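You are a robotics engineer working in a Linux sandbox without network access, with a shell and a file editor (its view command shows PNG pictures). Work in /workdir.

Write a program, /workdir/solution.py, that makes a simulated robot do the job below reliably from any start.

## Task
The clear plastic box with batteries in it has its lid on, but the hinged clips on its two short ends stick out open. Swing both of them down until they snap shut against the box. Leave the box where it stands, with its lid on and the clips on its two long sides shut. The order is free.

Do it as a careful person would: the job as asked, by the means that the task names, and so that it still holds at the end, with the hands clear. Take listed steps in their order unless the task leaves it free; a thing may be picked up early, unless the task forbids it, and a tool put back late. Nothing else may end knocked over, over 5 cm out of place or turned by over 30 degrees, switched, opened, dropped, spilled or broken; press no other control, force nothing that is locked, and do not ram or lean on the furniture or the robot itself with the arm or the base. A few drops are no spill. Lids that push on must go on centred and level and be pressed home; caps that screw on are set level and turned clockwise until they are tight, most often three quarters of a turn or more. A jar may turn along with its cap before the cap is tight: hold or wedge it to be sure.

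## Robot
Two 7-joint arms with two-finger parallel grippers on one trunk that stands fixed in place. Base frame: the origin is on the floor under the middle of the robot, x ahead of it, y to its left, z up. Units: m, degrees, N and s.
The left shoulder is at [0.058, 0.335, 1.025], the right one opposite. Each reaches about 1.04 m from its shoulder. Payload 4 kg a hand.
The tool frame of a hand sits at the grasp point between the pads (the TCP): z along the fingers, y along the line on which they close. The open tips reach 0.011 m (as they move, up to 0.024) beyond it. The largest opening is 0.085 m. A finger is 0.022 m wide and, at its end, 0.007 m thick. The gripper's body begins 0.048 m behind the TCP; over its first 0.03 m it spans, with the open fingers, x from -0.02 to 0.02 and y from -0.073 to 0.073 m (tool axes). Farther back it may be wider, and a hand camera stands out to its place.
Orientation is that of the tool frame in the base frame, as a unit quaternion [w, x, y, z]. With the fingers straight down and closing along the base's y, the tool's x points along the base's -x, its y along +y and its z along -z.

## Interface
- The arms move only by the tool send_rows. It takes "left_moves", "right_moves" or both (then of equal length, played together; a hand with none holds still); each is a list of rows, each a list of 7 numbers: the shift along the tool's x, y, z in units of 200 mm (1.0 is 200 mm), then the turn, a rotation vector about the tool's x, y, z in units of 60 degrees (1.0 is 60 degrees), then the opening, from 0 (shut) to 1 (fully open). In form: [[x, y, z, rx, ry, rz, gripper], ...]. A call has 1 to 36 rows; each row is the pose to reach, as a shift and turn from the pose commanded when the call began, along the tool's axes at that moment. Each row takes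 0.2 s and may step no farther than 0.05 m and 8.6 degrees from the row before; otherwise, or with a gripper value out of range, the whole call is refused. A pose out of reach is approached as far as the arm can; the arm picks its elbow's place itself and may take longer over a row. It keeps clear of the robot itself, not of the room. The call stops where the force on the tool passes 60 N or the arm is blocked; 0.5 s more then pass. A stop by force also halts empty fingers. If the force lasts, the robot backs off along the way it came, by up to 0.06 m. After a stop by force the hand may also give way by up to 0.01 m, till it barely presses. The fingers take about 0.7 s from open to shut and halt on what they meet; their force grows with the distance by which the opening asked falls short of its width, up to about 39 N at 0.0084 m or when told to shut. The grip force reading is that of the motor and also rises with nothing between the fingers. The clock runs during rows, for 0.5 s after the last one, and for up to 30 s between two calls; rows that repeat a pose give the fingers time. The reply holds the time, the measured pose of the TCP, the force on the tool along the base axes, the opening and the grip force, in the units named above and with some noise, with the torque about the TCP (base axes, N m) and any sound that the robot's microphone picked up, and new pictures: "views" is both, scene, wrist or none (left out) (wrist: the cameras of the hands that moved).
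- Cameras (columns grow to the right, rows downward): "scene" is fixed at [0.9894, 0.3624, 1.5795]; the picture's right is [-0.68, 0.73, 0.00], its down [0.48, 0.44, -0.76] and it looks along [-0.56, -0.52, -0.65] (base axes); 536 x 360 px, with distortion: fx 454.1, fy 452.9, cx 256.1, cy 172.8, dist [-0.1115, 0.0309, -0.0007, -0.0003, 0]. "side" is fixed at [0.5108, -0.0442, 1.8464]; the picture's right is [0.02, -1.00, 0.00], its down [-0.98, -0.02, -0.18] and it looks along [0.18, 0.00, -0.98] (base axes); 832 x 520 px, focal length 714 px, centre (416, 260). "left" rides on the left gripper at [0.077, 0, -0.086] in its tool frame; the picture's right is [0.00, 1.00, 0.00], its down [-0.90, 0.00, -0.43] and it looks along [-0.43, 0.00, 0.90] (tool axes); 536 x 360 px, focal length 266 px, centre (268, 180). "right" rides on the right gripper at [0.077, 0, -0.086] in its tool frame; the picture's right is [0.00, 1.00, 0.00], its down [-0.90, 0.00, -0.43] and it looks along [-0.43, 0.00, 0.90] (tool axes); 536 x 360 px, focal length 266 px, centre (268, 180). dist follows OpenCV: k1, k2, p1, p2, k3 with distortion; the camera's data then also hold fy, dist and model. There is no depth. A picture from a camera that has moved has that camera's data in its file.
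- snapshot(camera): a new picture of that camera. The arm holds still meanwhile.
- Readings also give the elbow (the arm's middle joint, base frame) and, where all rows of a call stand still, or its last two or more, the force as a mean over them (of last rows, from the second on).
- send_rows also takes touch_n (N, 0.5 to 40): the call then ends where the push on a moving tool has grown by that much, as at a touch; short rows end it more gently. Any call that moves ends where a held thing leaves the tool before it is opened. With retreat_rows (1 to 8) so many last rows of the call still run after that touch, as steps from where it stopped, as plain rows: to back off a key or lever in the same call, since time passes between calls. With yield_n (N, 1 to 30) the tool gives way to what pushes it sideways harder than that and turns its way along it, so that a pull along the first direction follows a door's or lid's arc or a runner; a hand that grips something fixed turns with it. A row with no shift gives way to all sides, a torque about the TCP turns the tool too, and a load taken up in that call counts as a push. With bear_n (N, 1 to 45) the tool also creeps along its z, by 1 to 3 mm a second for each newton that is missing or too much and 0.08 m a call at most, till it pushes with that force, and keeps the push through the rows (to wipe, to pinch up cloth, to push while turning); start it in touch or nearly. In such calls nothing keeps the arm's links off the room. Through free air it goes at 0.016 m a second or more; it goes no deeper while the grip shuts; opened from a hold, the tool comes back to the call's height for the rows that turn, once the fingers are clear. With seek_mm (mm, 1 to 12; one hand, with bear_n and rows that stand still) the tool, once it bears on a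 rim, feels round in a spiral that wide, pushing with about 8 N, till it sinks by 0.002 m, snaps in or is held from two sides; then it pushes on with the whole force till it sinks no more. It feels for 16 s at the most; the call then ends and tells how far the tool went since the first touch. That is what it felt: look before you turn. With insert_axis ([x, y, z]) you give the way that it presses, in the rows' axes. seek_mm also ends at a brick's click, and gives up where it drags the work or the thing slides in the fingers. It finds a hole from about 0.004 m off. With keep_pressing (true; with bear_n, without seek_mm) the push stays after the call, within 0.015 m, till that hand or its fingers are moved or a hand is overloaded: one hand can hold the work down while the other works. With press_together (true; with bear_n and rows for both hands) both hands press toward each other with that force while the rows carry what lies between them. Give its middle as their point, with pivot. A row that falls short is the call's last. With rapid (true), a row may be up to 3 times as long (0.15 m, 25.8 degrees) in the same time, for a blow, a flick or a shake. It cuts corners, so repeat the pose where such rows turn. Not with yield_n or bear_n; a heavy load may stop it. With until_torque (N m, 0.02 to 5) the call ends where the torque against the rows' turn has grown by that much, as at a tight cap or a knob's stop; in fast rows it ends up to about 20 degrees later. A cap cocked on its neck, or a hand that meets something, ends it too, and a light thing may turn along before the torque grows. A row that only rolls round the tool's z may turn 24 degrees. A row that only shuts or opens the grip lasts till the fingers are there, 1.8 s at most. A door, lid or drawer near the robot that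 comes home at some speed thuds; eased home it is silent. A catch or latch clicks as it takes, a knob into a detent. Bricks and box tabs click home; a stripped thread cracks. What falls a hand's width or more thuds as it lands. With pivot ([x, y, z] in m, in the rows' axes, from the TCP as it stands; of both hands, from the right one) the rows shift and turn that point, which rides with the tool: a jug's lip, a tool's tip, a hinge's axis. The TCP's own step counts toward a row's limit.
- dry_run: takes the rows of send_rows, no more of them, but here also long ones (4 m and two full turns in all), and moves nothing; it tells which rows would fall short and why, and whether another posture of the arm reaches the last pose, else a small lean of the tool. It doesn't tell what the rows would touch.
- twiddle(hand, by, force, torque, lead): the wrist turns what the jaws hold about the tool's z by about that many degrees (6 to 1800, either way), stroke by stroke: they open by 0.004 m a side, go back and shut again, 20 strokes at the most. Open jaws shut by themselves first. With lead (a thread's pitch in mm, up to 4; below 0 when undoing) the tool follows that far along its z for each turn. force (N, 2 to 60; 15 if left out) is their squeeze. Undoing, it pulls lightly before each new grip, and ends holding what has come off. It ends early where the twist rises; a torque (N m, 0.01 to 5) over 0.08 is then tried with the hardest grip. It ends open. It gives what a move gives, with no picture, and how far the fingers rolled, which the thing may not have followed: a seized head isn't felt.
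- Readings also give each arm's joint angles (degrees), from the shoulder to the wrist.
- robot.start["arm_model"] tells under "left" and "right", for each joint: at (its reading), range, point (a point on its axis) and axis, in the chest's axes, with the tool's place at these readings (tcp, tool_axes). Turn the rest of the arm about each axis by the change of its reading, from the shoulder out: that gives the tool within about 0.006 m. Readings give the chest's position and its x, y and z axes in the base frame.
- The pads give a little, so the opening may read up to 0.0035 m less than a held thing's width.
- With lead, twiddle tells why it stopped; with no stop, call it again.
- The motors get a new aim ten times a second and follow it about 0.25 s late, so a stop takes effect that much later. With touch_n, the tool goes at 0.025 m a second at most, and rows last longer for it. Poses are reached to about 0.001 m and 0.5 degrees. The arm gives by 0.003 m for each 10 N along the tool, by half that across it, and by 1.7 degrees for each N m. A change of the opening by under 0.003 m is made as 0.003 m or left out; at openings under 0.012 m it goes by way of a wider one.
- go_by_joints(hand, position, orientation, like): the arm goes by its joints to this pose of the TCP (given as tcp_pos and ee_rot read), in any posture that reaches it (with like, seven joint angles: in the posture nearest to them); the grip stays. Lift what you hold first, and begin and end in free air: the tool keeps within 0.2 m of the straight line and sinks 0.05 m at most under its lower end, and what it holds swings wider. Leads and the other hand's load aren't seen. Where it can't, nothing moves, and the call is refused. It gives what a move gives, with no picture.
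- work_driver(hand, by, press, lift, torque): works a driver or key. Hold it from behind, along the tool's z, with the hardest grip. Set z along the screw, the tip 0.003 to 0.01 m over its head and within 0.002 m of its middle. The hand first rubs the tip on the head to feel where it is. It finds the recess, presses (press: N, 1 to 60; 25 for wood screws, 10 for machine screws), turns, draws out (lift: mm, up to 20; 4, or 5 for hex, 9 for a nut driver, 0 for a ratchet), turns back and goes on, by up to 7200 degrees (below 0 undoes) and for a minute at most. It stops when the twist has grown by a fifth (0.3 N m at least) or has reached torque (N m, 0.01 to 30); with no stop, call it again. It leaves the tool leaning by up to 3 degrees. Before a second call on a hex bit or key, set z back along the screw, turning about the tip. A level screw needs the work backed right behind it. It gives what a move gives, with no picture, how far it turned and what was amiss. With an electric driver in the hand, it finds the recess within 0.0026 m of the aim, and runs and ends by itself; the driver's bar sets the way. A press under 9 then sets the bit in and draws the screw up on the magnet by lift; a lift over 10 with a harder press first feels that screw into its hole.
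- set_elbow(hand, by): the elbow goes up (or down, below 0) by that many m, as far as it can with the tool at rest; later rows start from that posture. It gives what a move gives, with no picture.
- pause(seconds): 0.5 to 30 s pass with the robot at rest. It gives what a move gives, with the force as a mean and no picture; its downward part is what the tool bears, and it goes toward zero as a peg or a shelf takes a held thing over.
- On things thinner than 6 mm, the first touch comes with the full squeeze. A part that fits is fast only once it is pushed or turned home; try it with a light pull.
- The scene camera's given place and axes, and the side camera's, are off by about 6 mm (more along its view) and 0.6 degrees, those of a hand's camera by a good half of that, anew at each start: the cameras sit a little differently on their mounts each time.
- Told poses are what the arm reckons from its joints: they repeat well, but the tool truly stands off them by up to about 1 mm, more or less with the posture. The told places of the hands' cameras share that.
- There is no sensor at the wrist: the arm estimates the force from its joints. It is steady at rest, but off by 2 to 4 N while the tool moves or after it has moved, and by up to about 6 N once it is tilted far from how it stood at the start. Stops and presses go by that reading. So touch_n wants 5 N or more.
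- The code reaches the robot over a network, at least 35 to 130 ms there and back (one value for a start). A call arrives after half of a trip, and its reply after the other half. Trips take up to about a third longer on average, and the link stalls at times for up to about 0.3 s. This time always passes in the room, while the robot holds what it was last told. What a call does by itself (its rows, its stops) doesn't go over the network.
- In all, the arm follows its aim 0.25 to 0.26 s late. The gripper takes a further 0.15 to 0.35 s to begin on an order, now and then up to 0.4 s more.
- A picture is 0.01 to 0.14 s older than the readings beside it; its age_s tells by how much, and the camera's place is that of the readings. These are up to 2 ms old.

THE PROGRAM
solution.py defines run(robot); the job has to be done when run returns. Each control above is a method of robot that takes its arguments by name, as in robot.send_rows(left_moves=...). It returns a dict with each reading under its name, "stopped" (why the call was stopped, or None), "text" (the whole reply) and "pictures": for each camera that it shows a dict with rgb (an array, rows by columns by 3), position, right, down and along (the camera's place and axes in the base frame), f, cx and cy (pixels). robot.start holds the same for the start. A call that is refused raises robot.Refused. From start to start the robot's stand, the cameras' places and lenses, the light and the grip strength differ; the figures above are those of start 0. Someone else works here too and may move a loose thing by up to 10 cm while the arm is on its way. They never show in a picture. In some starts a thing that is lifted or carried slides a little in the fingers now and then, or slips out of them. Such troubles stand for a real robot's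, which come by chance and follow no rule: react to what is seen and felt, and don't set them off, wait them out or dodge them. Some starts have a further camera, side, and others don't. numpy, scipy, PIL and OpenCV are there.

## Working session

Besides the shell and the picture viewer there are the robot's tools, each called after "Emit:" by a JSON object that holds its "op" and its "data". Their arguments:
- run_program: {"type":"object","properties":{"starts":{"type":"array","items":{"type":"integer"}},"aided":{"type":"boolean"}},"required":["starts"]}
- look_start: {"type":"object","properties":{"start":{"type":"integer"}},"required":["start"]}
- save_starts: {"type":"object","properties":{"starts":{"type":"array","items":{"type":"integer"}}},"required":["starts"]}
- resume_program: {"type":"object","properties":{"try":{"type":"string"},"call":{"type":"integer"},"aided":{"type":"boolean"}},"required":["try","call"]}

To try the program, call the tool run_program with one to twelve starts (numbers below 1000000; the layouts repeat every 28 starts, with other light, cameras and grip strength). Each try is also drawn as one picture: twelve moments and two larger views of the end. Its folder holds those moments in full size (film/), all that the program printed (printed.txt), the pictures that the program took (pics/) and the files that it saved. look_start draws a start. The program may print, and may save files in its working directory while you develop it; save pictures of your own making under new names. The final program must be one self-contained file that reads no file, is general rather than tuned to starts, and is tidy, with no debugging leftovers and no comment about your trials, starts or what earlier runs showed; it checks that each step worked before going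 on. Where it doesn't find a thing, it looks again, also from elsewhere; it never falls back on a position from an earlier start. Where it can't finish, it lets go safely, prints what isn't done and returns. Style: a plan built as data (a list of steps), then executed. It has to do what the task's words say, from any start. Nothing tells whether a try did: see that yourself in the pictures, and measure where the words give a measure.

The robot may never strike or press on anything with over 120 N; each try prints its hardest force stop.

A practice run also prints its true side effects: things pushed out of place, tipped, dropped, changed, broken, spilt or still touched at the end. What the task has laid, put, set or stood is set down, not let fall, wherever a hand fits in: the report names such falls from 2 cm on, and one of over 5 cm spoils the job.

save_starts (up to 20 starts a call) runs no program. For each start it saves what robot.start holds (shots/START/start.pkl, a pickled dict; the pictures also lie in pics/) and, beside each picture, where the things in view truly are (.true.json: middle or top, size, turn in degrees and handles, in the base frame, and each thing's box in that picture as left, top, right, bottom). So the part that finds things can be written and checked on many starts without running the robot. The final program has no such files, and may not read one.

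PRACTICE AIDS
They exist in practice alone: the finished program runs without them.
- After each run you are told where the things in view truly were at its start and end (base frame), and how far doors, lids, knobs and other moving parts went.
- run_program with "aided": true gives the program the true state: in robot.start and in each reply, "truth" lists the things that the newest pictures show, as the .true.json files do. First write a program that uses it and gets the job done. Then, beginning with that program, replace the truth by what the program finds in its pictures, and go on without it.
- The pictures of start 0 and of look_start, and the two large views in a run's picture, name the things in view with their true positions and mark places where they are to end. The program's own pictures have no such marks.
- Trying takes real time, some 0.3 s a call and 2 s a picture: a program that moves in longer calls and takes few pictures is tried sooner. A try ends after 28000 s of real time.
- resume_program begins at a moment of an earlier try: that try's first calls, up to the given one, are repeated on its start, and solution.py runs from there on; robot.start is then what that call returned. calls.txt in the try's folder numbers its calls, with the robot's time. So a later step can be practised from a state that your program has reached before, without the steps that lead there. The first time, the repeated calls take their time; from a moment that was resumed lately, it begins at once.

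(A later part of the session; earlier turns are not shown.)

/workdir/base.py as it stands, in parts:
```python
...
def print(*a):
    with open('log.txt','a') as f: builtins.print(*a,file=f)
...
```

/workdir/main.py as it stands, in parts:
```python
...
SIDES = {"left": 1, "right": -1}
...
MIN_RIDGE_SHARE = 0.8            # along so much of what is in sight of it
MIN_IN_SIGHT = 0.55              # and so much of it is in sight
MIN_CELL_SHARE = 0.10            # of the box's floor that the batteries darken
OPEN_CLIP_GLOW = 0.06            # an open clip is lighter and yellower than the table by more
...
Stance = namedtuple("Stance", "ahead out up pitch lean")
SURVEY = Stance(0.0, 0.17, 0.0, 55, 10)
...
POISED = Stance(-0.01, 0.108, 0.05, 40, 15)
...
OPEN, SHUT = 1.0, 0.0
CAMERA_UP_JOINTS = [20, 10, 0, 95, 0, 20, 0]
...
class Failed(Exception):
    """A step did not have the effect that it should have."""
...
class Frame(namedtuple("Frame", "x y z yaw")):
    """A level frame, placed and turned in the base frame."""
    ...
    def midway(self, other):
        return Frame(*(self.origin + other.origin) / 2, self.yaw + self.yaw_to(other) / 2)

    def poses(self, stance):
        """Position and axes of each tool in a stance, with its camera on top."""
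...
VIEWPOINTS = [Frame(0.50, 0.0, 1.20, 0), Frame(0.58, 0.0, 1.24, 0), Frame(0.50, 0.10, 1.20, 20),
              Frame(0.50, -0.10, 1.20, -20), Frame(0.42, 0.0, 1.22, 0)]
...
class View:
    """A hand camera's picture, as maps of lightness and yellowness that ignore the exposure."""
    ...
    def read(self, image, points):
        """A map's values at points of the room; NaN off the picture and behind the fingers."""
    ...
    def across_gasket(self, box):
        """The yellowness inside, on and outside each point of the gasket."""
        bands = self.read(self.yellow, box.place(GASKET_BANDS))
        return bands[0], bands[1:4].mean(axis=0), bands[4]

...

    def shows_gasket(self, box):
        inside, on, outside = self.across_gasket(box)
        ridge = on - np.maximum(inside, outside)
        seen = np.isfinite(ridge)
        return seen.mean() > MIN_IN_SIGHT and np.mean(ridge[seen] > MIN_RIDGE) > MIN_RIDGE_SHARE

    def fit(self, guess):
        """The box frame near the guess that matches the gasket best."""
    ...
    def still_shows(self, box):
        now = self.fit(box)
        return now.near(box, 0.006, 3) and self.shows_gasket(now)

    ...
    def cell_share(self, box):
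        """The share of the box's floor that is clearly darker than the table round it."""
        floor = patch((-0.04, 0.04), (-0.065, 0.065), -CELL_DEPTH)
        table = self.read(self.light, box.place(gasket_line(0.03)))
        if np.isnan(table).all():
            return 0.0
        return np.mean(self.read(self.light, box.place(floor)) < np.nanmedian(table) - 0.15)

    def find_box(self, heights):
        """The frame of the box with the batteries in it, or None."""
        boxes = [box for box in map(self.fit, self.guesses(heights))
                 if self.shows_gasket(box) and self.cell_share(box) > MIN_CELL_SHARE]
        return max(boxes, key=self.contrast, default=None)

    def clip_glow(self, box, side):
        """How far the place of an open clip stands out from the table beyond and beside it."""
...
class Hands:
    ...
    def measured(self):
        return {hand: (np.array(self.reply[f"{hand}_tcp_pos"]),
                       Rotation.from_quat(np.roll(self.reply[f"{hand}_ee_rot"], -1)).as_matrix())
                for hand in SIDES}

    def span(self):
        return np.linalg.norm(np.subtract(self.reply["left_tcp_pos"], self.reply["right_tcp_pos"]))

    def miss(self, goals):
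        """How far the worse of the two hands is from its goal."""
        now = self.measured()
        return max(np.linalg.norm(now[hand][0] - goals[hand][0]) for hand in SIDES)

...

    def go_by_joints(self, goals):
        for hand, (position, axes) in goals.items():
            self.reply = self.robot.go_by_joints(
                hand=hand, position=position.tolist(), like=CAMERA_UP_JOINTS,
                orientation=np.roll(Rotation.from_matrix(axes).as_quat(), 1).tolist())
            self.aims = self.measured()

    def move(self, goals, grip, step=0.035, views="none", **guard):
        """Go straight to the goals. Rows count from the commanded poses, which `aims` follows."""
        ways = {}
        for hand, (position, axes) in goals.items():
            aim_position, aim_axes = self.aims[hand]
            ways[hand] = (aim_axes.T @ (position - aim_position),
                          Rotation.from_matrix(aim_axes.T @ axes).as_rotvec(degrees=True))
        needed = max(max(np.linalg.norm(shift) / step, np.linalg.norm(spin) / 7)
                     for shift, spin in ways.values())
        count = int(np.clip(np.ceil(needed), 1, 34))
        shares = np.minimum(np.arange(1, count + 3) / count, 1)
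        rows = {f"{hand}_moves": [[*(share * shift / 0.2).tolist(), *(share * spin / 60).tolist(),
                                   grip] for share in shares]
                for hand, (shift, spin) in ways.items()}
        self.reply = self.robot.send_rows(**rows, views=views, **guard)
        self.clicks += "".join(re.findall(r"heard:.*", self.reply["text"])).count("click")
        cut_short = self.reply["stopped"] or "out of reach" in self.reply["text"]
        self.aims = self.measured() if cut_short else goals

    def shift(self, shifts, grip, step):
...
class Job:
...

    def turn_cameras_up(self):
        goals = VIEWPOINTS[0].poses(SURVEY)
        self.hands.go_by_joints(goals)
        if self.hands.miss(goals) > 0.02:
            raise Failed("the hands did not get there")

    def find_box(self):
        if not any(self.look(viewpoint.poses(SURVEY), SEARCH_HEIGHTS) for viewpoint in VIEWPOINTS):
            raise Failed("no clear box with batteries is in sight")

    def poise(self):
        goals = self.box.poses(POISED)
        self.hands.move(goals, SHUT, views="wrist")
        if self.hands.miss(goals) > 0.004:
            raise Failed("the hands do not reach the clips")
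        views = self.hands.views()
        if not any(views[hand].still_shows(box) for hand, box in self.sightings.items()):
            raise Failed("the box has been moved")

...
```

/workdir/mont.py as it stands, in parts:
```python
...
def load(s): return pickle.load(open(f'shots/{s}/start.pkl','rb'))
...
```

```bash
cd /workdir; cat > harness.py <<'E'

# ---- practice harness (never part of the final program)
import builtins
_Job = Job
def _log(*a):
    with open('log.txt','a') as f: builtins.print(*a,file=f)
def _truth(reply):
    T={t['name']:t for t in reply['truth']}
    l,r=(np.array(T[f'new battery box {s} clip']['pivot']) for s in ('left','right'))
    return Frame(*(l+r)/2,np.degrees(np.arctan2(r[0]-l[0],l[1]-r[1])))
class Job(_Job):
    def __init__(s,robot):
        super().__init__(robot); s.cfg=dict(CFG[tuple(robot.start['left_tcp_pos'])]); s.t=_truth(robot.start); _log(s.cfg)
        mv=s.hands.move
        def move(*a,**k):
            mv(*a,**k); L=s.hands.reply
            _log(L['time'],(L['stopped'] or '')[:30],[(L[h+'_tcp_pos'],L[h+'_wrist_force']) for h in SIDES],'span %.4f miss %.4f'%(s.hands.span(),s.hands.miss(a[0])),s.hands.clicks,[l[:120] for l in L['text'].split('\n') if 'heard' in l or 'reach' in l])
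        s.hands.move=move
    def drag(s,when):
        if s.cfg.get('when')!=when: return
        s.cfg['when']=None; H=s.hands; back=dict(H.aims); dx,dy,dyaw=s.cfg['drag']; _log('drag')
        st=Stance(-.015,.06,.06,40,25)
        H.move(s.t.poses(st._replace(out=.07)),SHUT); H.move(s.t.poses(st._replace(up=.035)),SHUT)
        H.move(s.t.poses(st._replace(up=.018)),SHUT,step=.003)
        n=Frame(s.t.x+dx,s.t.y+dy,s.t.z,s.t.yaw+dyaw)
        H.move(s.t.midway(n).poses(st._replace(up=.018)),SHUT,step=.004)
        H.move(n.poses(st._replace(up=.018)),SHUT,step=.004)
        H.move(n.poses(st._replace(up=.07)),SHUT,step=.01)
        H.move(back,SHUT if when=='swing' else OPEN,views='wrist'); _log('dragged to',np.round(_truth(H.reply),3))
    def look_closely(s):
        s.drag('look'); v=super().look_closely(); _log('est',np.round(s.box,4),list(s.sightings),'true',np.round(_truth(s.hands.reply),4),[round(float(v[h].clip_glow(b,SIDES[h])),3) for h,b in s.sightings.items()]); return v
    def poise(s):
        s.drag('poise')
        if 'err' in s.cfg: s.box=Frame(*(np.array(s.t)+s.cfg.pop('err')))
        super().poise()
    def swing_down(s): s.drag('swing'); super().swing_down()
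E
cat > mkh.py <<'E'
import sys,pickle
cfg=eval(sys.argv[1])
C={tuple(pickle.load(open(f'shots/{s}/start.pkl','rb'))['left_tcp_pos']):v for s,v in cfg.items()}
assert len(C)==len(cfg)
open('solution.py','w').write(open('main.py').read()+f'\nCFG={C!r}\n'+open('harness.py').read())
E
python3 mkh.py "{0:dict(when='look',drag=(.09,-.045,0)),1:dict(when='poise',drag=(-.08,.06,25)),2:dict(when='swing',drag=(.02,.06,-15)),3:dict(err=(.008,.007,.007,3)),4:dict(err=(-.008,-.007,-.007,-3))}"
```

```text
(no output)
```

Emit:
{"op": "run_program", "data": {"starts": [0,1,2,3,4], "aided": true}}

```text
start 0: the program ran to its end; ended at 73 s after 19 calls; force stops 0; side effects: box new was pushed out of place; picture: runs/008_start0/film.png
truly, at the start (base frame, m): new battery box left clip middle [0.75, 0.046, 0.988], turned to 80.0 degrees (shut 0.0, open 95.0); new battery box right clip middle [0.75, -0.147, 0.988], turned to 80.0 degrees (shut 0.0, open 95.0); new battery box front clip middle [0.693, -0.05, 0.979], turned to -0.0 degrees (shut 0.0, open 95.0); new battery middle [0.741, 0.009, 0.945], turned 0.0 degrees; new battery middle [0.735, -0.006, 0.945], turned 0.0 degrees; new battery middle [0.734, -0.021, 0.945], turned 180.0 degrees; new battery middle [0.735, -0.035, 0.945], turned 0.0 degrees; new battery box lid middle [0.75, -0.05, 0.987], turned -90.0 degrees; new battery middle [0.734, -0.065, 0.945], turned 0.0 degrees; new battery box middle [0.75, -0.05, 0.961], turned -90.0 degrees; new battery middle [0.747, -0.058, 0.957], turned 0.0 degrees; new battery middle [0.751, -0.05, 0.945], turned 0.0 degrees; new battery middle [0.735, -0.08, 0.945], turned 180.0 degrees; new battery middle [0.734, -0.094, 0.945], turned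 0.0 degrees
truly, at the end (base frame, m): new battery box left clip middle [0.841, -0.006, 0.979], turned to -0.0 degrees (shut 0.0, open 95.0); new battery box right clip middle [0.84, -0.18, 0.979], turned to -0.0 degrees (shut 0.0, open 95.0); new battery box front clip middle [0.784, -0.092, 0.979], turned to -0.0 degrees (shut 0.0, open 95.0); new battery box lid middle [0.84, -0.093, 0.987], turned -91.0 degrees; new battery middle [0.824, -0.136, 0.945], turned -1.0 degrees; new battery middle [0.826, -0.122, 0.945], turned 179.0 degrees; new battery middle [0.83, -0.151, 0.945], turned -1.0 degrees; new battery middle [0.825, -0.108, 0.945], turned -1.0 degrees; new battery middle [0.837, -0.1, 0.957], turned -1.0 degrees; new battery middle [0.826, -0.078, 0.945], turned -1.0 degrees; new battery box middle [0.84, -0.093, 0.961], turned -91.0 degrees; new battery middle [0.825, -0.063, 0.945], turned 179.0 degrees; new battery middle [0.826, -0.048, 0.945], turned -1.0 degrees; new battery middle [0.842, -0.093, 0.945], turned -1.0 degrees; new battery middle [0.832, -0.034, 0.945], turned -1.0 degrees
truly, parts that move: new battery box left clip turns from 0 (shut) to 95 (open) degrees: 80 at the start, -0 to 80 on the way, -0 at the end; new battery box right clip turns from 0 (shut) to 95 (open) degrees: 80 at the start, -0 to 80 on the way, -0 at the end; new battery box front clip turns from 0 (shut) to 95 (open) degrees: -0 at the start, -0 to -0 on the way, -0 at the end; new battery box back clip turns from 0 (shut) to 95 (open) degrees: -0 at the start, -0 to -0 on the way, -0 at the end
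Both end clips are shut.

start 1: the program ran to its end; ended at 81 s after 22 calls; force stops 0; side effects: box new was pushed out of place; picture: runs/008_start1/film.png
truly, at the start (base frame, m): new battery box left clip middle [0.75, 0.146, 0.988], turned to 80.0 degrees (shut 0.0, open 95.0); new battery box right clip middle [0.75, -0.047, 0.988], turned to 80.0 degrees (shut 0.0, open 95.0); new battery box front clip middle [0.693, 0.05, 0.979], turned to -0.0 degrees (shut 0.0, open 95.0); new battery middle [0.735, 0.006, 0.945], turned 0.0 degrees
truly, at the end (base frame, m): new battery box left clip middle [0.637, 0.19, 0.979], turned to -0.0 degrees (shut 0.0, open 95.0); new battery box right clip middle [0.706, 0.031, 0.979], turned to -0.0 degrees (shut 0.0, open 95.0); new battery box front clip middle [0.62, 0.088, 0.979], turned to -0.0 degrees (shut 0.0, open 95.0); new battery box lid middle [0.672, 0.111, 0.987], turned -66.0 degrees; new battery middle [0.639, 0.162, 0.945], turned 24.0 degrees; new battery middle [0.64, 0.147, 0.945], turned 24.0 degrees; new battery middle [0.645, 0.133, 0.945], turned -156.0 degrees; new battery middle [0.652, 0.12, 0.945], turned 24.0 degrees; new battery middle [0.672, 0.103, 0.957], turned 23.0 degrees; new battery box middle [0.672, 0.111, 0.961], turned -66.0 degrees; new battery middle [0.664, 0.091, 0.945], turned 23.0 degrees; new battery middle [0.673, 0.111, 0.945], turned 23.0 degrees; new battery box back clip middle [0.724, 0.133, 0.979], turned to -0.0 degrees (shut 0.0, open 95.0); new battery middle [0.671, 0.078, 0.945], turned -157.0 degrees; new battery middle [0.676, 0.064, 0.945], turned 23.0 degrees; new battery middle [0.688, 0.051, 0.945], turned 24.0 degrees
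truly, parts that move: new battery box left clip turns from 0 (shut) to 95 (open) degrees: 80 at the start, -0 to 80 on the way, -0 at the end; new battery box right clip turns from 0 (shut) to 95 (open) degrees: 80 at the start, -0 to 80 on the way, -0 at the end; new battery box front clip turns from 0 (shut) to 95 (open) degrees: -0 at the start, -0 to -0 on the way, -0 at the end; new battery box back clip turns from 0 (shut) to 95 (open) degrees: -0 at the start, -0 to -0 on the way, -0 at the end
This attempt could not poise the fingers over the clips: the box has been moved.
Both end clips are shut.

start 2: the program ran to its end; ended at 81 s after 24 calls; force stops 0; side effects: box new was pushed out of place; picture: runs/008_start2/film.png
truly, at the start (base frame, m): new battery box left clip middle [0.75, 0.096, 0.988], turned to 80.0 degrees (shut 0.0, open 95.0); new battery box right clip middle [0.75, -0.097, 0.988], turned to 80.0 degrees (shut 0.0, open 95.0); new battery box front clip middle [0.693, 0.0, 0.979], turned to -0.0 degrees (shut 0.0, open 95.0); new battery middle [0.734, -0.044, 0.945], turned 0.0 degrees; new battery middle [0.74, -0.059, 0.945], turned 0.0 degrees; new battery middle [0.735, -0.03, 0.945], turned 180.0 degrees; new battery middle [0.734, -0.015, 0.945], turned 0.0 degrees; new battery box lid middle [0.75, 0.0, 0.987], turned -90.0 degrees; new battery middle [0.747, -0.008, 0.957], turned 0.0 degrees; new battery middle [0.736, 0.015, 0.945], turned 0.0 degrees; new battery box middle [0.75, 0.0, 0.961], turned -90.0 degrees; new battery middle [0.752, 0.0, 0.945], turned 0.0 degrees; new battery middle [0.735, 0.029, 0.945], turned 180.0 degrees; new battery middle [0.736, 0.044, 0.945], turned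 0.0 degrees; new battery middle [0.741, 0.059, 0.945], turned 0.0 degrees; new battery box back clip middle [0.807, 0.0, 0.979], turned to -0.0 degrees (shut 0.0, open 95.0)
truly, at the end (base frame, m): new battery box left clip middle [0.79, 0.14, 0.979], turned to -0.0 degrees (shut 0.0, open 95.0); new battery box right clip middle [0.748, -0.028, 0.979], turned to -0.0 degrees (shut 0.0, open 95.0); new battery box front clip middle [0.714, 0.07, 0.979], turned to -0.0 degrees (shut 0.0, open 95.0); new battery box lid middle [0.769, 0.056, 0.987], turned -104.0 degrees; new battery middle [0.766, 0.103, 0.945], turned -14.0 degrees; new battery middle [0.762, 0.089, 0.945], turned 166.0 degrees; new battery middle [0.759, 0.075, 0.945], turned -14.0 degrees; new battery middle [0.775, 0.117, 0.945], turned -14.0 degrees; new battery middle [0.75, 0.045, 0.945], turned -14.0 degrees; new battery middle [0.764, 0.049, 0.957], turned -14.0 degrees; new battery box middle [0.769, 0.056, 0.961], turned -104.0 degrees; new battery middle [0.747, 0.028, 0.945], turned 166.0 degrees; new battery middle [0.743, 0.014, 0.945], turned -14.0 degrees; new battery middle [0.771, 0.055, 0.945], turned -14.0 degrees; new battery middle [0.745, -0.001, 0.945], turned -14.0 degrees; new battery box back clip middle [0.824, 0.042, 0.979], turned to -0.0 degrees (shut 0.0, open 95.0)
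truly, parts that move: new battery box left clip turns from 0 (shut) to 95 (open) degrees: 80 at the start, -0 to 80 on the way, -0 at the end; new battery box right clip turns from 0 (shut) to 95 (open) degrees: 80 at the start, -0 to 80 on the way, -0 at the end; new battery box front clip turns from 0 (shut) to 95 (open) degrees: -0 at the start, -0 to -0 on the way, -0 at the end; new battery box back clip turns from 0 (shut) to 95 (open) degrees: -0 at the start, -0 to -0 on the way, -0 at the end
This attempt could not swing the clips down: a hand was stopped on its way down.
Both end clips are shut.

start 3: the program ran to its end; ended at 46 s after 11 calls; force stops 0; side effects: none; picture: runs/008_start3/film.png
truly, at the start (base frame, m): new battery box left clip middle [0.75, 0.046, 0.988], turned to 80.0 degrees (shut 0.0, open 95.0); new battery box right clip middle [0.75, -0.147, 0.988], turned to 80.0 degrees (shut 0.0, open 95.0); new battery box front clip middle [0.693, -0.05, 0.979], turned to -0.0 degrees (shut 0.0, open 95.0)
truly, at the end (base frame, m): new battery box left clip middle [0.75, 0.042, 0.979], turned to -0.0 degrees (shut 0.0, open 95.0); new battery box right clip middle [0.75, -0.132, 0.979], turned to -0.0 degrees (shut 0.0, open 95.0); new battery box front clip middle [0.693, -0.045, 0.979], turned to -0.0 degrees (shut 0.0, open 95.0); new battery box lid middle [0.75, -0.045, 0.987], turned -90.0 degrees; new battery middle [0.734, -0.09, 0.945], turned 0.0 degrees; new battery middle [0.74, -0.105, 0.945], turned 0.0 degrees; new battery middle [0.735, -0.075, 0.945], turned 180.0 degrees; new battery middle [0.734, -0.06, 0.945], turned 0.0 degrees; new battery middle [0.747, -0.052, 0.957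], turned 0.0 degrees; new battery box middle [0.75, -0.045, 0.961], turned -90.0 degrees; new battery middle [0.735, -0.028, 0.945], turned 0.0 degrees; new battery middle [0.751, -0.045, 0.945], turned 0.0 degrees; new battery middle [0.734, -0.012, 0.945], turned 180.0 degrees; new battery middle [0.74, 0.019, 0.945], turned 0.0 degrees; new battery middle [0.735, 0.003, 0.945], turned 0.0 degrees; new battery box back clip middle [0.806, -0.045, 0.979], turned to -0.0 degrees (shut 0.0, open 95.0)
truly, parts that move: new battery box left clip turns from 0 (shut) to 95 (open) degrees: 80 at the start, -0 to 80 on the way, -0 at the end; new battery box right clip turns from 0 (shut) to 95 (open) degrees: 80 at the start, 0 to 80 on the way, -0 at the end; new battery box front clip turns from 0 (shut) to 95 (open) degrees: -0 at the start, -0 to -0 on the way, -0 at the end; new battery box back clip turns from 0 (shut) to 95 (open) degrees: -0 at the start, -0 to -0 on the way, -0 at the end
Both end clips are shut.

start 4: the program ran to its end; ended at 48 s after 11 calls; force stops 0; side effects: none; picture: runs/008_start4/film.png
truly, at the start (base frame, m): new battery box left clip middle [0.75, 0.146, 0.988], turned to 80.0 degrees (shut 0.0, open 95.0); new battery box right clip middle [0.75, -0.047, 0.988], turned to 80.0 degrees (shut 0.0, open 95.0); new battery box front clip middle [0.693, 0.05, 0.979], turned to -0.0 degrees (shut 0.0, open 95.0); new battery middle [0.735, 0.006, 0.945], turned 0.0 degrees; new battery middle [0.74, -0.009, 0.945], turned 0.0 degrees; new battery middle [0.736, 0.02, 0.945], turned 180.0 degrees; new battery middle [0.735, 0.035, 0.945], turned 0.0 degrees; new battery box lid middle [0.75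, 0.05, 0.987], turned -90.0 degrees; new battery middle [0.747, 0.042, 0.957], turned 0.0 degrees; new battery middle [0.736, 0.065, 0.945], turned 0.0 degrees; new battery box middle [0.75, 0.05, 0.961], turned -90.0 degrees; new battery middle [0.752, 0.05, 0.945], turned 0.0 degrees; new battery middle [0.735, 0.079, 0.945], turned 180.0 degrees; new battery middle [0.736, 0.094, 0.945], turned 0.0 degrees; new battery middle [0.741, 0.109, 0.945], turned 0.0 degrees; new battery box back clip middle [0.807, 0.05, 0.979], turned to -0.0 degrees (shut 0.0, open 95.0)
truly, at the end (base frame, m): new battery box left clip middle [0.751, 0.132, 0.979], turned to -0.0 degrees (shut 0.0, open 95.0); new battery box right clip middle [0.75, -0.042, 0.979], turned to -0.0 degrees (shut 0.0, open 95.0); new battery box front clip middle [0.694, 0.045, 0.979], turned to -0.0 degrees (shut 0.0, open 95.0); new battery box lid middle [0.751, 0.045, 0.987], turned -90.0 degrees; new battery middle [0.736, 0.091, 0.945], turned 0.0 degrees; new battery middle [0.741, 0.106, 0.945], turned 0.0 degrees; new battery middle [0.735, 0.076, 0.945], turned 180.0 degrees; new battery middle [0.736, 0.062, 0.945], turned 0.0 degrees; new battery middle [0.748, 0.038, 0.957], turned 0.0 degrees; new battery box middle [0.751, 0.045, 0.961], turned -90.0 degrees; new battery middle [0.735, 0.03, 0.945], turned 0.0 degrees; new battery middle [0.752, 0.045, 0.945], turned 0.0 degrees; new battery middle [0.736, 0.016, 0.945], turned 180.0 degrees; new battery middle [0.741, -0.017, 0.945], turned 0.0 degrees; new battery middle [0.735, 0.001, 0.945], turned 0.0 degrees; new battery box back clip middle [0.807, 0.045, 0.979], turned to -0.0 degrees (shut 0.0, open 95.0)
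truly, parts that move: new battery box left clip turns from 0 (shut) to 95 (open) degrees: 80 at the start, -0 to 80 on the way, -0 at the end; new battery box right clip turns from 0 (shut) to 95 (open) degrees: 80 at the start, -0 to 80 on the way, -0 at the end; new battery box front clip turns from 0 (shut) to 95 (open) degrees: -0 at the start, -0 to -0 on the way, -0 at the end; new battery box back clip turns from 0 (shut) to 95 (open) degrees: -0 at the start, -0 to -0 on the way, -0 at the end
Both end clips are shut.
```

```bash
cd /workdir; for s in 0 2 3 4; do echo == $s; awk '/dragged/{p=1} /err/{p=1} p' runs/008_start$s/log.txt | sed 's/(\[[^]]*\], /(/g' | cut -c1-190; done; grep est runs/008_start1/log.txt; grep -h reach runs/008*/log.txt | cut -c1-300 | head
```

```text
== 0
dragged to [ 0.839 -0.094  0.989 -0.331]
50.7  [([0.2, -0.2, 0.3]), ([1.1, 0.1, -1.0])] span 0.2411 miss 0.0011 0 []
53.0  [([0.3, 0.7, -0.7]), ([0.5, -0.1, -0.9])] span 0.2417 miss 0.0020 0 []
est [ 0.8388 -0.0928  0.9899 -0.1992] ['left', 'right'] true [ 0.8395 -0.0935  0.989  -0.3312] [0.169, 0.193]
55.9  [([1.0, -0.3, -1.1]), ([0.1, 0.0, -0.6])] span 0.2180 miss 0.0033 0 []
59.8  [([0.5, -1.1, -0.4]), ([-0.5, 0.6, 0.2])] span 0.2261 miss 0.0031 0 []
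63.5 stopped in row 16 (right hand) [([1.6, 0.5, 0.8]), ([1.8, -1.2, -0.6])] span 0.2080 miss 0.0094 2 ['heard: click, click']
64.9  [([1.0, -0.8, 0.1]), ([-0.6, 0.1, -1.2])] span 0.2372 miss 0.0010 2 []
66.7  [([-0.4, 0.2, 0.3]), ([0.8, 0.3, 0.0])] span 0.2386 miss 0.0011 2 []
68.5  [([2.5, -0.2, -0.4]), ([1.0, -0.1, -0.6])] span 0.2406 miss 0.0009 2 []
est [ 0.8398 -0.093   0.9902 -0.4355] ['left', 'right'] true [ 0.8405 -0.0925  0.989  -0.3312] [0.0, -0.016]
73.1  [([1.0, -0.7, 1.0]), ([2.2, 0.0, -1.6])] span 0.3455 miss 0.0029 2 []
== 2
dragged to [  0.769   0.057   0.989 -14.76 ]
48.3 stopped in row 11 (left hand): [([-1.8, -2.0, 4.4]), ([1.5, 1.9, -0.4])] span 0.2218 miss 0.0273 0 []
50.0  [([-0.8, -1.4, -1.4]), ([0.8, 2.1, -0.3])] span 0.2217 miss 0.0012 0 []
53.0  [([-1.5, -1.5, -1.3]), ([0.2, 1.9, 1.8])] span 0.3411 miss 0.0021 0 []
54.1  [([-1.5, -1.4, -1.3]), ([0.3, 1.9, 2.0])] span 0.3410 miss 0.0019 0 []
62.7  [([-1.5, -1.7, -0.5]), ([0.0, 0.8, 1.5])] span 0.2402 miss 0.0009 0 []
est [  0.7657   0.056    0.9921 -15.1136] ['left', 'right'] true [  0.769    0.0565   0.989  -14.7604] [0.211, 0.141]
65.1  [([-1.6, -2.2, -1.1]), ([-1.3, 2.3, 1.6])] span 0.2156 miss 0.0015 0 []
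68.9  [([-1.0, -0.3, -1.2]), ([-1.7, 4.0, 3.2])] span 0.2244 miss 0.0015 0 []
72.0 stopped in row 13 (right hand) [([-1.5, -0.9, -1.0]), ([-2.3, 1.9, 0.3])] span 0.2077 miss 0.0094 2 ['heard: click, click']
73.3  [([-2.0, -2.3, -1.0]), ([-0.6, 4.6, 1.3])] span 0.2376 miss 0.0014 2 []
75.3  [([0.7, -0.6, -1.5]), ([-0.5, 4.1, 0.1])] span 0.2382 miss 0.0011 2 []
77.0  [([-0.6, -1.8, -0.7]), ([1.1, 2.2, -0.9])] span 0.2404 miss 0.0013 2 []
est [  0.7656   0.0551   0.9923 -14.5915] ['left', 'right'] true [  0.769    0.056    0.989  -14.0362] [-0.009, -0.047]
80.7  [([-1.4, -2.9, -2.0]), ([0.8, 3.0, 1.2])] span 0.3422 miss 0.0019 2 []
== 3
{'err': (0.008, 0.007, 0.007, 3)}
20.4  [([2.8, -2.2, -0.5]), ([-1.2, -3.7, 0.7])] span 0.3396 miss 0.0008 0 []
28.9  [([2.6, -0.9, -1.4]), ([-1.7, -3.2, 1.0])] span 0.2395 miss 0.0007 0 []
est [ 0.7485 -0.0495  0.9919 -0.1052] ['left', 'right'] true [ 0.75   -0.0505  0.989   0.    ] [0.168, 0.233]
31.3  [([2.2, -0.7, 2.1]), ([-0.3, -1.1, 2.1])] span 0.2151 miss 0.0007 0 []
35.1  [([1.1, 0.0, 0.0]), ([-1.1, -0.8, 0.3])] span 0.2231 miss 0.0012 1 ['heard: click']
38.2 stopped in row 13 (right hand) [([2.3, 1.5, 1.4]), ([-0.1, -4.1, 1.3])] span 0.2074 miss 0.0093 2 ['heard: click']
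39.6  [([1.1, 0.2, 0.7]), ([-0.7, -1.8, 0.3])] span 0.2364 miss 0.0013 2 []
41.4  [([2.5, -2.9, 1.7]), ([-3.1, -1.7, 0.2])] span 0.2368 miss 0.0012 2 []
43.1  [([2.5, -1.7, 0.2]), ([-2.4, -0.7, 1.4])] span 0.2392 miss 0.0010 2 []
est [ 0.7478 -0.0442  0.9927 -0.1363] ['left', 'right'] true [ 0.75   -0.0445  0.989   0.    ] [-0.046, -0.009]
46.3  [([3.4, 0.1, 1.5]), ([-1.4, -2.1, 1.7])] span 0.3409 miss 0.0017 2 []
== 4
{'err': (-0.008, -0.007, -0.007, -3)}
21.2  [([-1.4, -2.0, -2.0]), ([0.6, 3.7, -0.3])] span 0.3395 miss 0.0006 0 []
29.9  [([-3.0, -0.7, 0.0]), ([-0.6, 2.6, 1.7])] span 0.2404 miss 0.0007 0 []
est [0.7523 0.0486 0.9878 0.006 ] ['left', 'right'] true [0.75   0.0495 0.989  0.    ] [0.187, 0.175]
32.4  [([-2.8, -2.9, 1.1]), ([1.0, 4.4, 1.4])] span 0.2163 miss 0.0017 0 []
36.2  [([-1.4, -2.3, 6.1]), ([-0.4, 0.7, 3.4])] span 0.2234 miss 0.0069 1 ['heard: click']
39.1 stopped in row 11 (left hand): [([-2.3, -1.6, 0.6]), ([-1.0, 2.4, 2.5])] span 0.2107 miss 0.0144 2 ['heard: click']
40.5  [([1.2, -2.4, 0.4]), ([0.6, 3.4, 2.6])] span 0.2404 miss 0.0009 2 []
42.3  [([-1.1, -0.4, -2.2]), ([0.8, 1.9, 2.1])] span 0.2408 miss 0.0008 2 []
44.1  [([0.5, -1.2, -1.8]), ([-0.6, 1.4, 1.5])] span 0.2402 miss 0.0008 2 []
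est [ 0.7522  0.044   0.9883 -0.0748] ['left', 'right'] true [ 0.7505  0.0455  0.989  -0.3312] [-0.044, -0.013]
47.5  [([-0.8, -2.0, -1.3]), ([0.6, 5.1, 1.5])] span 0.3401 miss 0.0008 2 []
est [0.7478 0.0537 0.991  0.009 ] ['left', 'right'] true [0.75   0.0495 0.989  0.    ] [0.194, 0.193]
est [ 0.6687  0.1113  0.9917 23.9595] ['left', 'right'] true [ 0.672   0.109   0.989  23.8952] [0.164, 0.178]
est [ 0.6684  0.1132  0.9912 23.5764] ['left', 'right'] true [ 0.6715  0.1105  0.989  23.459 ] [-0.005, -0.0]
```

```bash
cd /workdir; awk '/dragged/{p=1} p' runs/008_start0/log.txt | sed 's/\], \[[^]]*\])/])/g' | cut -c1-150 | head -8; python3 -c "
import main as M, numpy as np
np.set_printoptions(precision=4,suppress=True)
for b in (M.Frame(0.8388,-0.0928,0.9899,-.2),M.Frame(.85,-.05,.99,20),M.Frame(.85,.05,.99,-30),M.Frame(.75,-.15,.99,0)):
  for st in (M.LOOK,M.POISED,M.POISED._replace(pitch=50)):
    print([ (p, round(float(np.linalg.norm(p-.3095*R[:,2]-[.06,.335*M.SIDES[h],1.025])),3)) for h,(p,R) in b.poses(st).items()])
"
```

```text
dragged to [ 0.839 -0.094  0.989 -0.331]
50.7  [([0.6502, 0.0706, 1.1211]), ([0.6498, -0.1705, 1.1206])] span 0.2411 miss 0.0011 0 []
53.0  [([0.7408, 0.0286, 1.1217]), ([0.739, -0.2131, 1.121])] span 0.2417 miss 0.0020 0 []
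est [ 0.8388 -0.0928  0.9899 -0.1992] ['left', 'right'] true [ 0.8395 -0.0935  0.989  -0.3312] [0.169, 0.193]
55.9  [([0.8304, 0.0167, 1.0425]), ([0.8287, -0.2013, 1.0407])] span 0.2180 miss 0.0033 0 []
59.8  [([0.8311, 0.0203, 0.9891]), ([0.8291, -0.2058, 0.9878])] span 0.2261 miss 0.0031 0 []
63.5 stopped in row 16 (right hand) [([0.832, 0.0108, 0.9894]), ([0.8291, -0.1972, 0.9875])] span 0.2080 miss 0.0094 2 ['heard: click, click']
64.9  [([0.8311, 0.0256, 0.9895]), ([0.8288, -0.2116, 0.9872])] span 0.2372 miss 0.0010 2 []
[(array([0.7392, 0.0275, 1.1199]), 0.62), (array([ 0.7384, -0.2125,  1.1199]), 0.571)]
[(array([0.8292, 0.0152, 1.0399]), 0.672), (array([ 0.8284, -0.2008,  1.0399]), 0.624)]
[(array([0.8292, 0.0152, 1.0399]), 0.631), (array([ 0.8284, -0.2008,  1.0399]), 0.576)]
[(array([0.715 , 0.0286, 1.12  ]), 0.63), (array([ 0.7971, -0.197 ,  1.12  ]), 0.646)]
[(array([0.8037, 0.0481, 1.04  ]), 0.66), (array([ 0.8775, -0.1549,  1.04  ]), 0.698)]
[(array([0.8037, 0.0481, 1.04  ]), 0.631), (array([ 0.8775, -0.1549,  1.04  ]), 0.648)]
[(array([0.8234, 0.2039, 1.12  ]), 0.691), (array([ 0.7034, -0.0039,  1.12  ]), 0.66)]
[(array([0.8953, 0.1485, 1.04  ]), 0.736), (array([ 0.7873, -0.0385,  1.04  ]), 0.672)]
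[(array([0.8953, 0.1485, 1.04  ]), 0.688), (array([ 0.7873, -0.0385,  1.04  ]), 0.653)]
[(array([ 0.65, -0.03,  1.12]), 0.584), (array([ 0.65, -0.27,  1.12]), 0.497)]
[(array([ 0.74 , -0.042,  1.04 ]), 0.625), (array([ 0.74 , -0.258,  1.04 ]), 0.54)]
[(array([ 0.74 , -0.042,  1.04 ]), 0.587), (array([ 0.74 , -0.258,  1.04 ]), 0.49)]
```

```bash
cd /workdir; python3 - <<'E'
s=open('main.py').read()
s=s.replace('''        """Go straight to the goals. Rows count from the commanded poses, which `aims` follows."""
''','''        """Go straight to the goals.

        Rows count from the commanded poses, which `aims` follows. They are the measured poses,
        unless a guarded move has run to its end: then a hand may be held short of its goal.
        """
''')
s=s.replace('''        self.aims = self.measured() if cut_short else goals
''','''        self.aims = goals if touch_n and not cut_short else self.measured()
''')
s=s.replace('views="none", **guard):','views="none", touch_n=None):')
s=s.replace('''        self.reply = self.robot.send_rows(**rows, views=views, **guard)
''','''        guard = {"touch_n": touch_n} if touch_n else {}
        self.reply = self.robot.send_rows(**rows, **guard, views=views)
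''')
a=s.index('    def turn_cameras_up'); b=s.index('    def find_box(self):')
s=s[:a]+'''    def at_clips(self, stance):
        """The poses of a stance at the clips; the farther off they are, the flatter the hands."""
        farthest = max(position[0] for position, _ in self.box.poses(stance).values())
        flatter = np.interp(farthest, (0.80, 0.92), (0, 12))
        return self.box.poses(stance._replace(pitch=stance.pitch + flatter))

    def turn_cameras_up(self):
        for viewpoint in VIEWPOINTS:
            goals = viewpoint.poses(SURVEY)
            if self.hands.go_by_joints(goals) and self.hands.miss(goals) < 0.02:
                return
        raise Failed("the arms found no way there")

'''+s[b:]
a=s.index('    def go_by_joints'); b=s.index('    def move(')
s=s[:a]+'''    def go_by_joints(self, goals):
        """Bring each arm to its goal with the wrist unwound. Returns whether both went."""
        for hand, (position, axes) in goals.items():
            try:
                self.reply = self.robot.go_by_joints(
                    hand=hand, position=position.tolist(), like=CAMERA_UP_JOINTS,
                    orientation=np.roll(Rotation.from_matrix(axes).as_quat(), 1).tolist())
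            except self.robot.Refused:
                return False
            self.aims = self.measured()
        return True

'''+s[b:]
for k in ('POISED','SWUNG','PRESSED'): s=s.replace(f'self.box.poses({k})',f'self.at_clips({k})')
s=s.replace('self.hands.miss(goals) > 0.004','self.hands.miss(goals) > 0.005')
s=s.replace('''MIN_IN_SIGHT = 0.55              # and so much of it is in sight
''','')
s=s.replace('def shows_gasket(self, box):','def shows_gasket(self, box, in_sight):\n        """Whether at least that share of the gasket\'s place is in sight, and the gasket is there."""')
s=s.replace('seen.mean() > MIN_IN_SIGHT','seen.mean() > in_sight')
s=s.replace('self.shows_gasket(now)','self.shows_gasket(now, in_sight=0.4)')
s=s.replace('''if self.shows_gasket(box) and self.cell_share(box) > MIN_CELL_SHARE]''','''if self.shows_gasket(box, in_sight=0.6) and self.cell_share(box) > MIN_CELL_SHARE]''')
open('main.py','w').write(s)
E
cat > t3.py <<'E'
import main as M, numpy as np, glob, json, cv2, sys
def pic(f):
    p={k:np.array(v) if isinstance(v,list) else v for k,v in json.load(open(f[:-4]+'.json')).items()}; p['rgb']=cv2.imread(f)[:,:,::-1]; return p
for r in sorted(glob.glob(sys.argv[1])):
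    for cam in ('left','right'):
        b=None; out=[]
        for f in sorted(glob.glob(f'{r}/pics/*_{cam}.png'))[1:]:
            v=M.View(pic(f)); n=v.find_box([.989]); b=n if n is not None else b
            if b is None: out.append('none'); continue
            b2=v.fit(b); i,o,u=v.across_gasket(b2); rr=o-np.maximum(i,u); ok=np.isfinite(rr)
            out.append('%s %.2f/%.2f'%(f.split('/')[-1][:3],ok.mean(),(rr[ok]>.005).mean()))
        print(r[5:],cam,out)
E
python3 t3.py 'runs/007*'
python3 mkh.py "{5:dict(when='look',drag=(.10,0,-28)),6:dict(when='poise',drag=(0,-.10,30)),7:dict(when='swing',drag=(.045,0,0)),8:dict(when='poise',drag=(-.10,0,0))}"
```

```text
007_start15 left ['005 1.00/0.98', '006 1.00/1.00', '008 0.64/0.99', '015 1.00/1.00']
007_start15 right ['005 1.00/1.00', '006 0.97/1.00', '008 0.64/1.00', '015 0.97/1.00']
007_start16 left ['005 1.00/1.00', '006 1.00/1.00', '008 0.65/0.99', '015 1.00/1.00']
007_start16 right ['005 1.00/1.00', '006 0.97/1.00', '008 0.66/1.00', '015 1.00/1.00']
007_start17 left ['005 1.00/1.00', '006 1.00/1.00', '008 0.67/1.00', '015 1.00/1.00']
007_start17 right ['005 1.00/0.94', '006 1.00/1.00', '008 0.65/1.00', '015 1.00/1.00']
```

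Emit:
{"op": "run_program", "data": {"starts": [5,6,7,8], "aided": true}}

```text
start 5: the program ran to its end; ended at 74 s after 19 calls; force stops 0; side effects: box new was pushed out of place; picture: runs/009_start5/film.png
truly, at the start (base frame, m): new battery box left clip middle [0.75, 0.096, 0.988], turned to 80.0 degrees (shut 0.0, open 95.0); new battery box right clip middle [0.75, -0.096, 0.988], turned to 80.0 degrees (shut 0.0, open 95.0); new battery box front clip middle [0.693, 0.0, 0.979], turned to -0.0 degrees (shut 0.0, open 95.0); new battery middle [0.734, -0.044, 0.945], turned 0.0 degrees; new battery middle [0.74, -0.059, 0.945], turned 0.0 degrees; new battery middle [0.735, -0.029, 0.945], turned -180.0 degrees; new battery box lid middle [0.75, 0.0, 0.987], turned -90.0 degrees; new battery middle [0.734, -0.015, 0.945], turned 0.0 degrees; new battery middle [0.747, -0.007, 0.957], turned 0.0 degrees; new battery middle [0.735, 0.015, 0.945], turned 0.0 degrees
truly, at the end (base frame, m): new battery box left clip middle [0.885, 0.079, 0.979], turned to -0.0 degrees (shut 0.0, open 95.0); new battery box right clip middle [0.81, -0.078, 0.979], turned to -0.0 degrees (shut 0.0, open 95.0); new battery box front clip middle [0.797, 0.025, 0.979], turned to -0.0 degrees (shut 0.0, open 95.0); new battery middle [0.814, -0.049, 0.945], turned -25.0 degrees; new battery middle [0.814, -0.033, 0.945], turned -25.0 degrees; new battery middle [0.821, -0.021, 0.945], turned 154.0 degrees; new battery box lid middle [0.848, 0.001, 0.987], turned -115.0 degrees; new battery middle [0.827, -0.006, 0.945], turned -26.0 degrees
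truly, parts that move: new battery box left clip turns from 0 (shut) to 95 (open) degrees: 80 at the start, -0 to 80 on the way, -0 at the end; new battery box right clip turns from 0 (shut) to 95 (open) degrees: 80 at the start, -0 to 80 on the way, -0 at the end; new battery box front clip turns from 0 (shut) to 95 (open) degrees: -0 at the start, -0 to -0 on the way, -0 at the end; new battery box back clip turns from 0 (shut) to 95 (open) degrees: -0 at the start, -0 to -0 on the way, -0 at the end
Both end clips are shut.

start 6: the program ran to its end; ended at 81 s after 22 calls; force stops 0; side effects: box new was pushed out of place; picture: runs/009_start6/film.png
truly, at the start (base frame, m): new battery box left clip middle [0.75, 0.046, 0.988], turned to 80.0 degrees (shut 0.0, open 95.0); new battery box right clip middle [0.75, -0.146, 0.988], turned to 80.0 degrees (shut 0.0, open 95.0); new battery box front clip middle [0.693, -0.05, 0.979], turned to -0.0 degrees (shut 0.0, open 95.0); new battery middle [0.74, 0.009, 0.945], turned 0.0 degrees; new battery middle [0.735, -0.006, 0.945], turned 0.0 degrees; new battery middle [0.734, -0.021, 0.945], turned 180.0 degrees; new battery box lid middle [0.75, -0.05, 0.987], turned -90.0 degrees; new battery middle [0.735, -0.035, 0.945], turned 0.0 degrees; new battery middle [0.734, -0.065, 0.945], turned 0.0 degrees; new battery middle [0.747, -0.057, 0.957], turned 0.0 degrees; new battery box middle [0.75, -0.05, 0.961], turned -90.0 degrees; new battery middle [0.752, -0.05, 0.945], turned 0.0 degrees; new battery middle [0.735, -0.079, 0.945], turned -180.0 degrees; new battery middle [0.734, -0.094, 0.945], turned 0.0 degrees; new battery middle [0.74, -0.109, 0.945], turned 0.0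 degrees; new battery box back clip middle [0.807, -0.05, 0.979], turned to -0.0 degrees (shut 0.0, open 95.0)
truly, at the end (base frame, m): new battery box left clip middle [0.706, -0.078, 0.979], turned to -0.0 degrees (shut 0.0, open 95.0); new battery box right clip middle [0.792, -0.229, 0.979], turned to -0.0 degrees (shut 0.0, open 95.0); new battery box front clip middle [0.699, -0.181, 0.979], turned to -0.0 degrees (shut 0.0, open 95.0); new battery box lid middle [0.749, -0.153, 0.987], turned -61.0 degrees; new battery middle [0.712, -0.117, 0.945], turned 30.0 degrees; new battery middle [0.709, -0.102, 0.945], turned 30.0 degrees; new battery middle [0.719, -0.132, 0.945], turned -151.0 degrees; new battery middle [0.727, -0.144, 0.945], turned 29.0 degrees; new battery middle [0.75, -0.161, 0.957], turned 29.0 degrees; new battery box middle [0.749, -0.153, 0.961], turned -61.0 degrees; new battery middle [0.743, -0.174, 0.945], turned 29.0 degrees; new battery middle [0.75, -0.152, 0.945], turned 29.0 degrees; new battery middle [0.752, -0.188, 0.945], turned -151.0 degrees; new battery middle [0.758, -0.201, 0.945], turned 29.0 degrees; new battery box back clip middle [0.798, -0.125, 0.979], turned to -0.0 degrees (shut 0.0, open 95.0); new battery middle [0.77, -0.211, 0.945], turned 29.0 degrees
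truly, parts that move: new battery box left clip turns from 0 (shut) to 95 (open) degrees: 80 at the start, -0 to 80 on the way, -0 at the end; new battery box right clip turns from 0 (shut) to 95 (open) degrees: 80 at the start, -0 to 80 on the way, -0 at the end; new battery box front clip turns from 0 (shut) to 95 (open) degrees: -0 at the start, -0 to -0 on the way, -0 at the end; new battery box back clip turns from 0 (shut) to 95 (open) degrees: -0 at the start, -0 to -0 on the way, -0 at the end
This attempt could not poise the fingers over the clips: the box has been moved.
Both end clips are shut.

start 7: the program ran to its end; ended at 89 s after 27 calls; force stops 0; side effects: none; picture: runs/009_start7/film.png
truly, at the start (base frame, m): new battery box left clip middle [0.75, 0.146, 0.988], turned to 80.0 degrees (shut 0.0, open 95.0); new battery box right clip middle [0.75, -0.046, 0.988], turned to 80.0 degrees (shut 0.0, open 95.0); new battery box front clip middle [0.693, 0.05, 0.979], turned to -0.0 degrees (shut 0.0, open 95.0)
truly, at the end (base frame, m): new battery box left clip middle [0.796, 0.14, 0.979], turned to -0.0 degrees (shut 0.0, open 95.0); new battery box right clip middle [0.795, -0.034, 0.979], turned to -0.0 degrees (shut 0.0, open 95.0); new battery box front clip middle [0.739, 0.054, 0.979], turned to -0.0 degrees (shut 0.0, open 95.0); new battery box lid middle [0.796, 0.053, 0.987], turned -90.0 degrees; new battery middle [0.781, 0.098, 0.945], turned 0.0 degrees; new battery middle [0.786, 0.113, 0.945], turned 0.0 degrees; new battery middle [0.78, 0.083, 0.945], turned 180.0 degrees; new battery middle [0.781, 0.069, 0.945], turned 0.0 degrees; new battery middle [0.792, 0.046, 0.957], turned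 0.0 degrees; new battery middle [0.78, 0.038, 0.945], turned 0.0 degrees; new battery box middle [0.796, 0.053, 0.961], turned -90.0 degrees; new battery middle [0.781, 0.024, 0.945], turned 180.0 degrees; new battery middle [0.797, 0.053, 0.945], turned 0.0 degrees; new battery middle [0.78, 0.009, 0.945], turned 0.0 degrees; new battery middle [0.786, -0.008, 0.945], turned 0.0 degrees; new battery box back clip middle [0.852, 0.053, 0.979], turned to -0.0 degrees (shut 0.0, open 95.0)
truly, parts that move: new battery box left clip turns from 0 (shut) to 95 (open) degrees: 80 at the start, -0 to 80 on the way, -0 at the end; new battery box right clip turns from 0 (shut) to 95 (open) degrees: 80 at the start, 0 to 80 on the way, -0 at the end; new battery box front clip turns from 0 (shut) to 95 (open) degrees: -0 at the start, -0 to -0 on the way, -0 at the end; new battery box back clip turns from 0 (shut) to 95 (open) degrees: -0 at the start, -0 to -0 on the way, -0 at the end
This attempt could not press the clips home: the fingers did not come to rest on the box's ends.
Both end clips are shut.

start 8: the program ran to its end; ended at 77 s after 22 calls; force stops 0; side effects: box new was pushed out of place; picture: runs/009_start8/film.png
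truly, at the start (base frame, m): new battery box left clip middle [0.75, 0.096, 0.988], turned to 80.0 degrees (shut 0.0, open 95.0); new battery box right clip middle [0.75, -0.097, 0.988], turned to 80.0 degrees (shut 0.0, open 95.0); new battery box front clip middle [0.693, 0.0, 0.979], turned to -0.0 degrees (shut 0.0, open 95.0); new battery middle [0.734, -0.044, 0.945], turned 0.0 degrees; new battery middle [0.74, -0.059, 0.945], turned 0.0 degrees; new battery middle [0.735, -0.03, 0.945], turned 180.0 degrees; new battery box lid middle [0.75, 0.0, 0.987], turned -90.0 degrees; new battery middle [0.734, -0.015, 0.945], turned 0.0 degrees
truly, at the end (base frame, m): new battery box left clip middle [0.647, 0.088, 0.979], turned to -0.0 degrees (shut 0.0, open 95.0); new battery box right clip middle [0.646, -0.085, 0.979], turned to -0.0 degrees (shut 0.0, open 95.0); new battery box front clip middle [0.59, 0.002, 0.979], turned to -0.0 degrees (shut 0.0, open 95.0); new battery box lid middle [0.647, 0.002, 0.987], turned -90.0 degrees; new battery middle [0.637, 0.06, 0.945], turned 0.0 degrees; new battery middle [0.637, -0.057, 0.945], turned 0.0 degrees; new battery middle [0.632, 0.046, 0.945], turned 0.0 degrees; new battery middle [0.631, -0.043, 0.945], turned 0.0 degrees; new battery middle [0.631, 0.031, 0.945], turned 180.0 degrees; new battery middle [0.632, -0.028, 0.945], turned 180.0 degrees; new battery middle [0.632, 0.016, 0.945], turned 0.0 degrees; new battery middle [0.644, -0.006, 0.957], turned 0.0 degrees; new battery middle [0.631, -0.013, 0.945], turned 0.0 degrees; new battery box middle [0.647, 0.002, 0.961], turned -90.0 degrees; new battery middle [0.648, 0.002, 0.945], turned 0.0 degrees; new battery box back clip middle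 [0.703, 0.001, 0.979], turned to -0.0 degrees (shut 0.0, open 95.0)
truly, parts that move: new battery box left clip turns from 0 (shut) to 95 (open) degrees: 80 at the start, -0 to 80 on the way, -0 at the end; new battery box right clip turns from 0 (shut) to 95 (open) degrees: 80 at the start, 0 to 80 on the way, -0 at the end; new battery box front clip turns from 0 (shut) to 95 (open) degrees: -0 at the start, -0 to -0 on the way, -0 at the end; new battery box back clip turns from 0 (shut) to 95 (open) degrees: -0 at the start, -0 to -0 on the way, -0 at the end
This attempt could not poise the fingers over the clips: the box has been moved.
Both end clips are shut.
```

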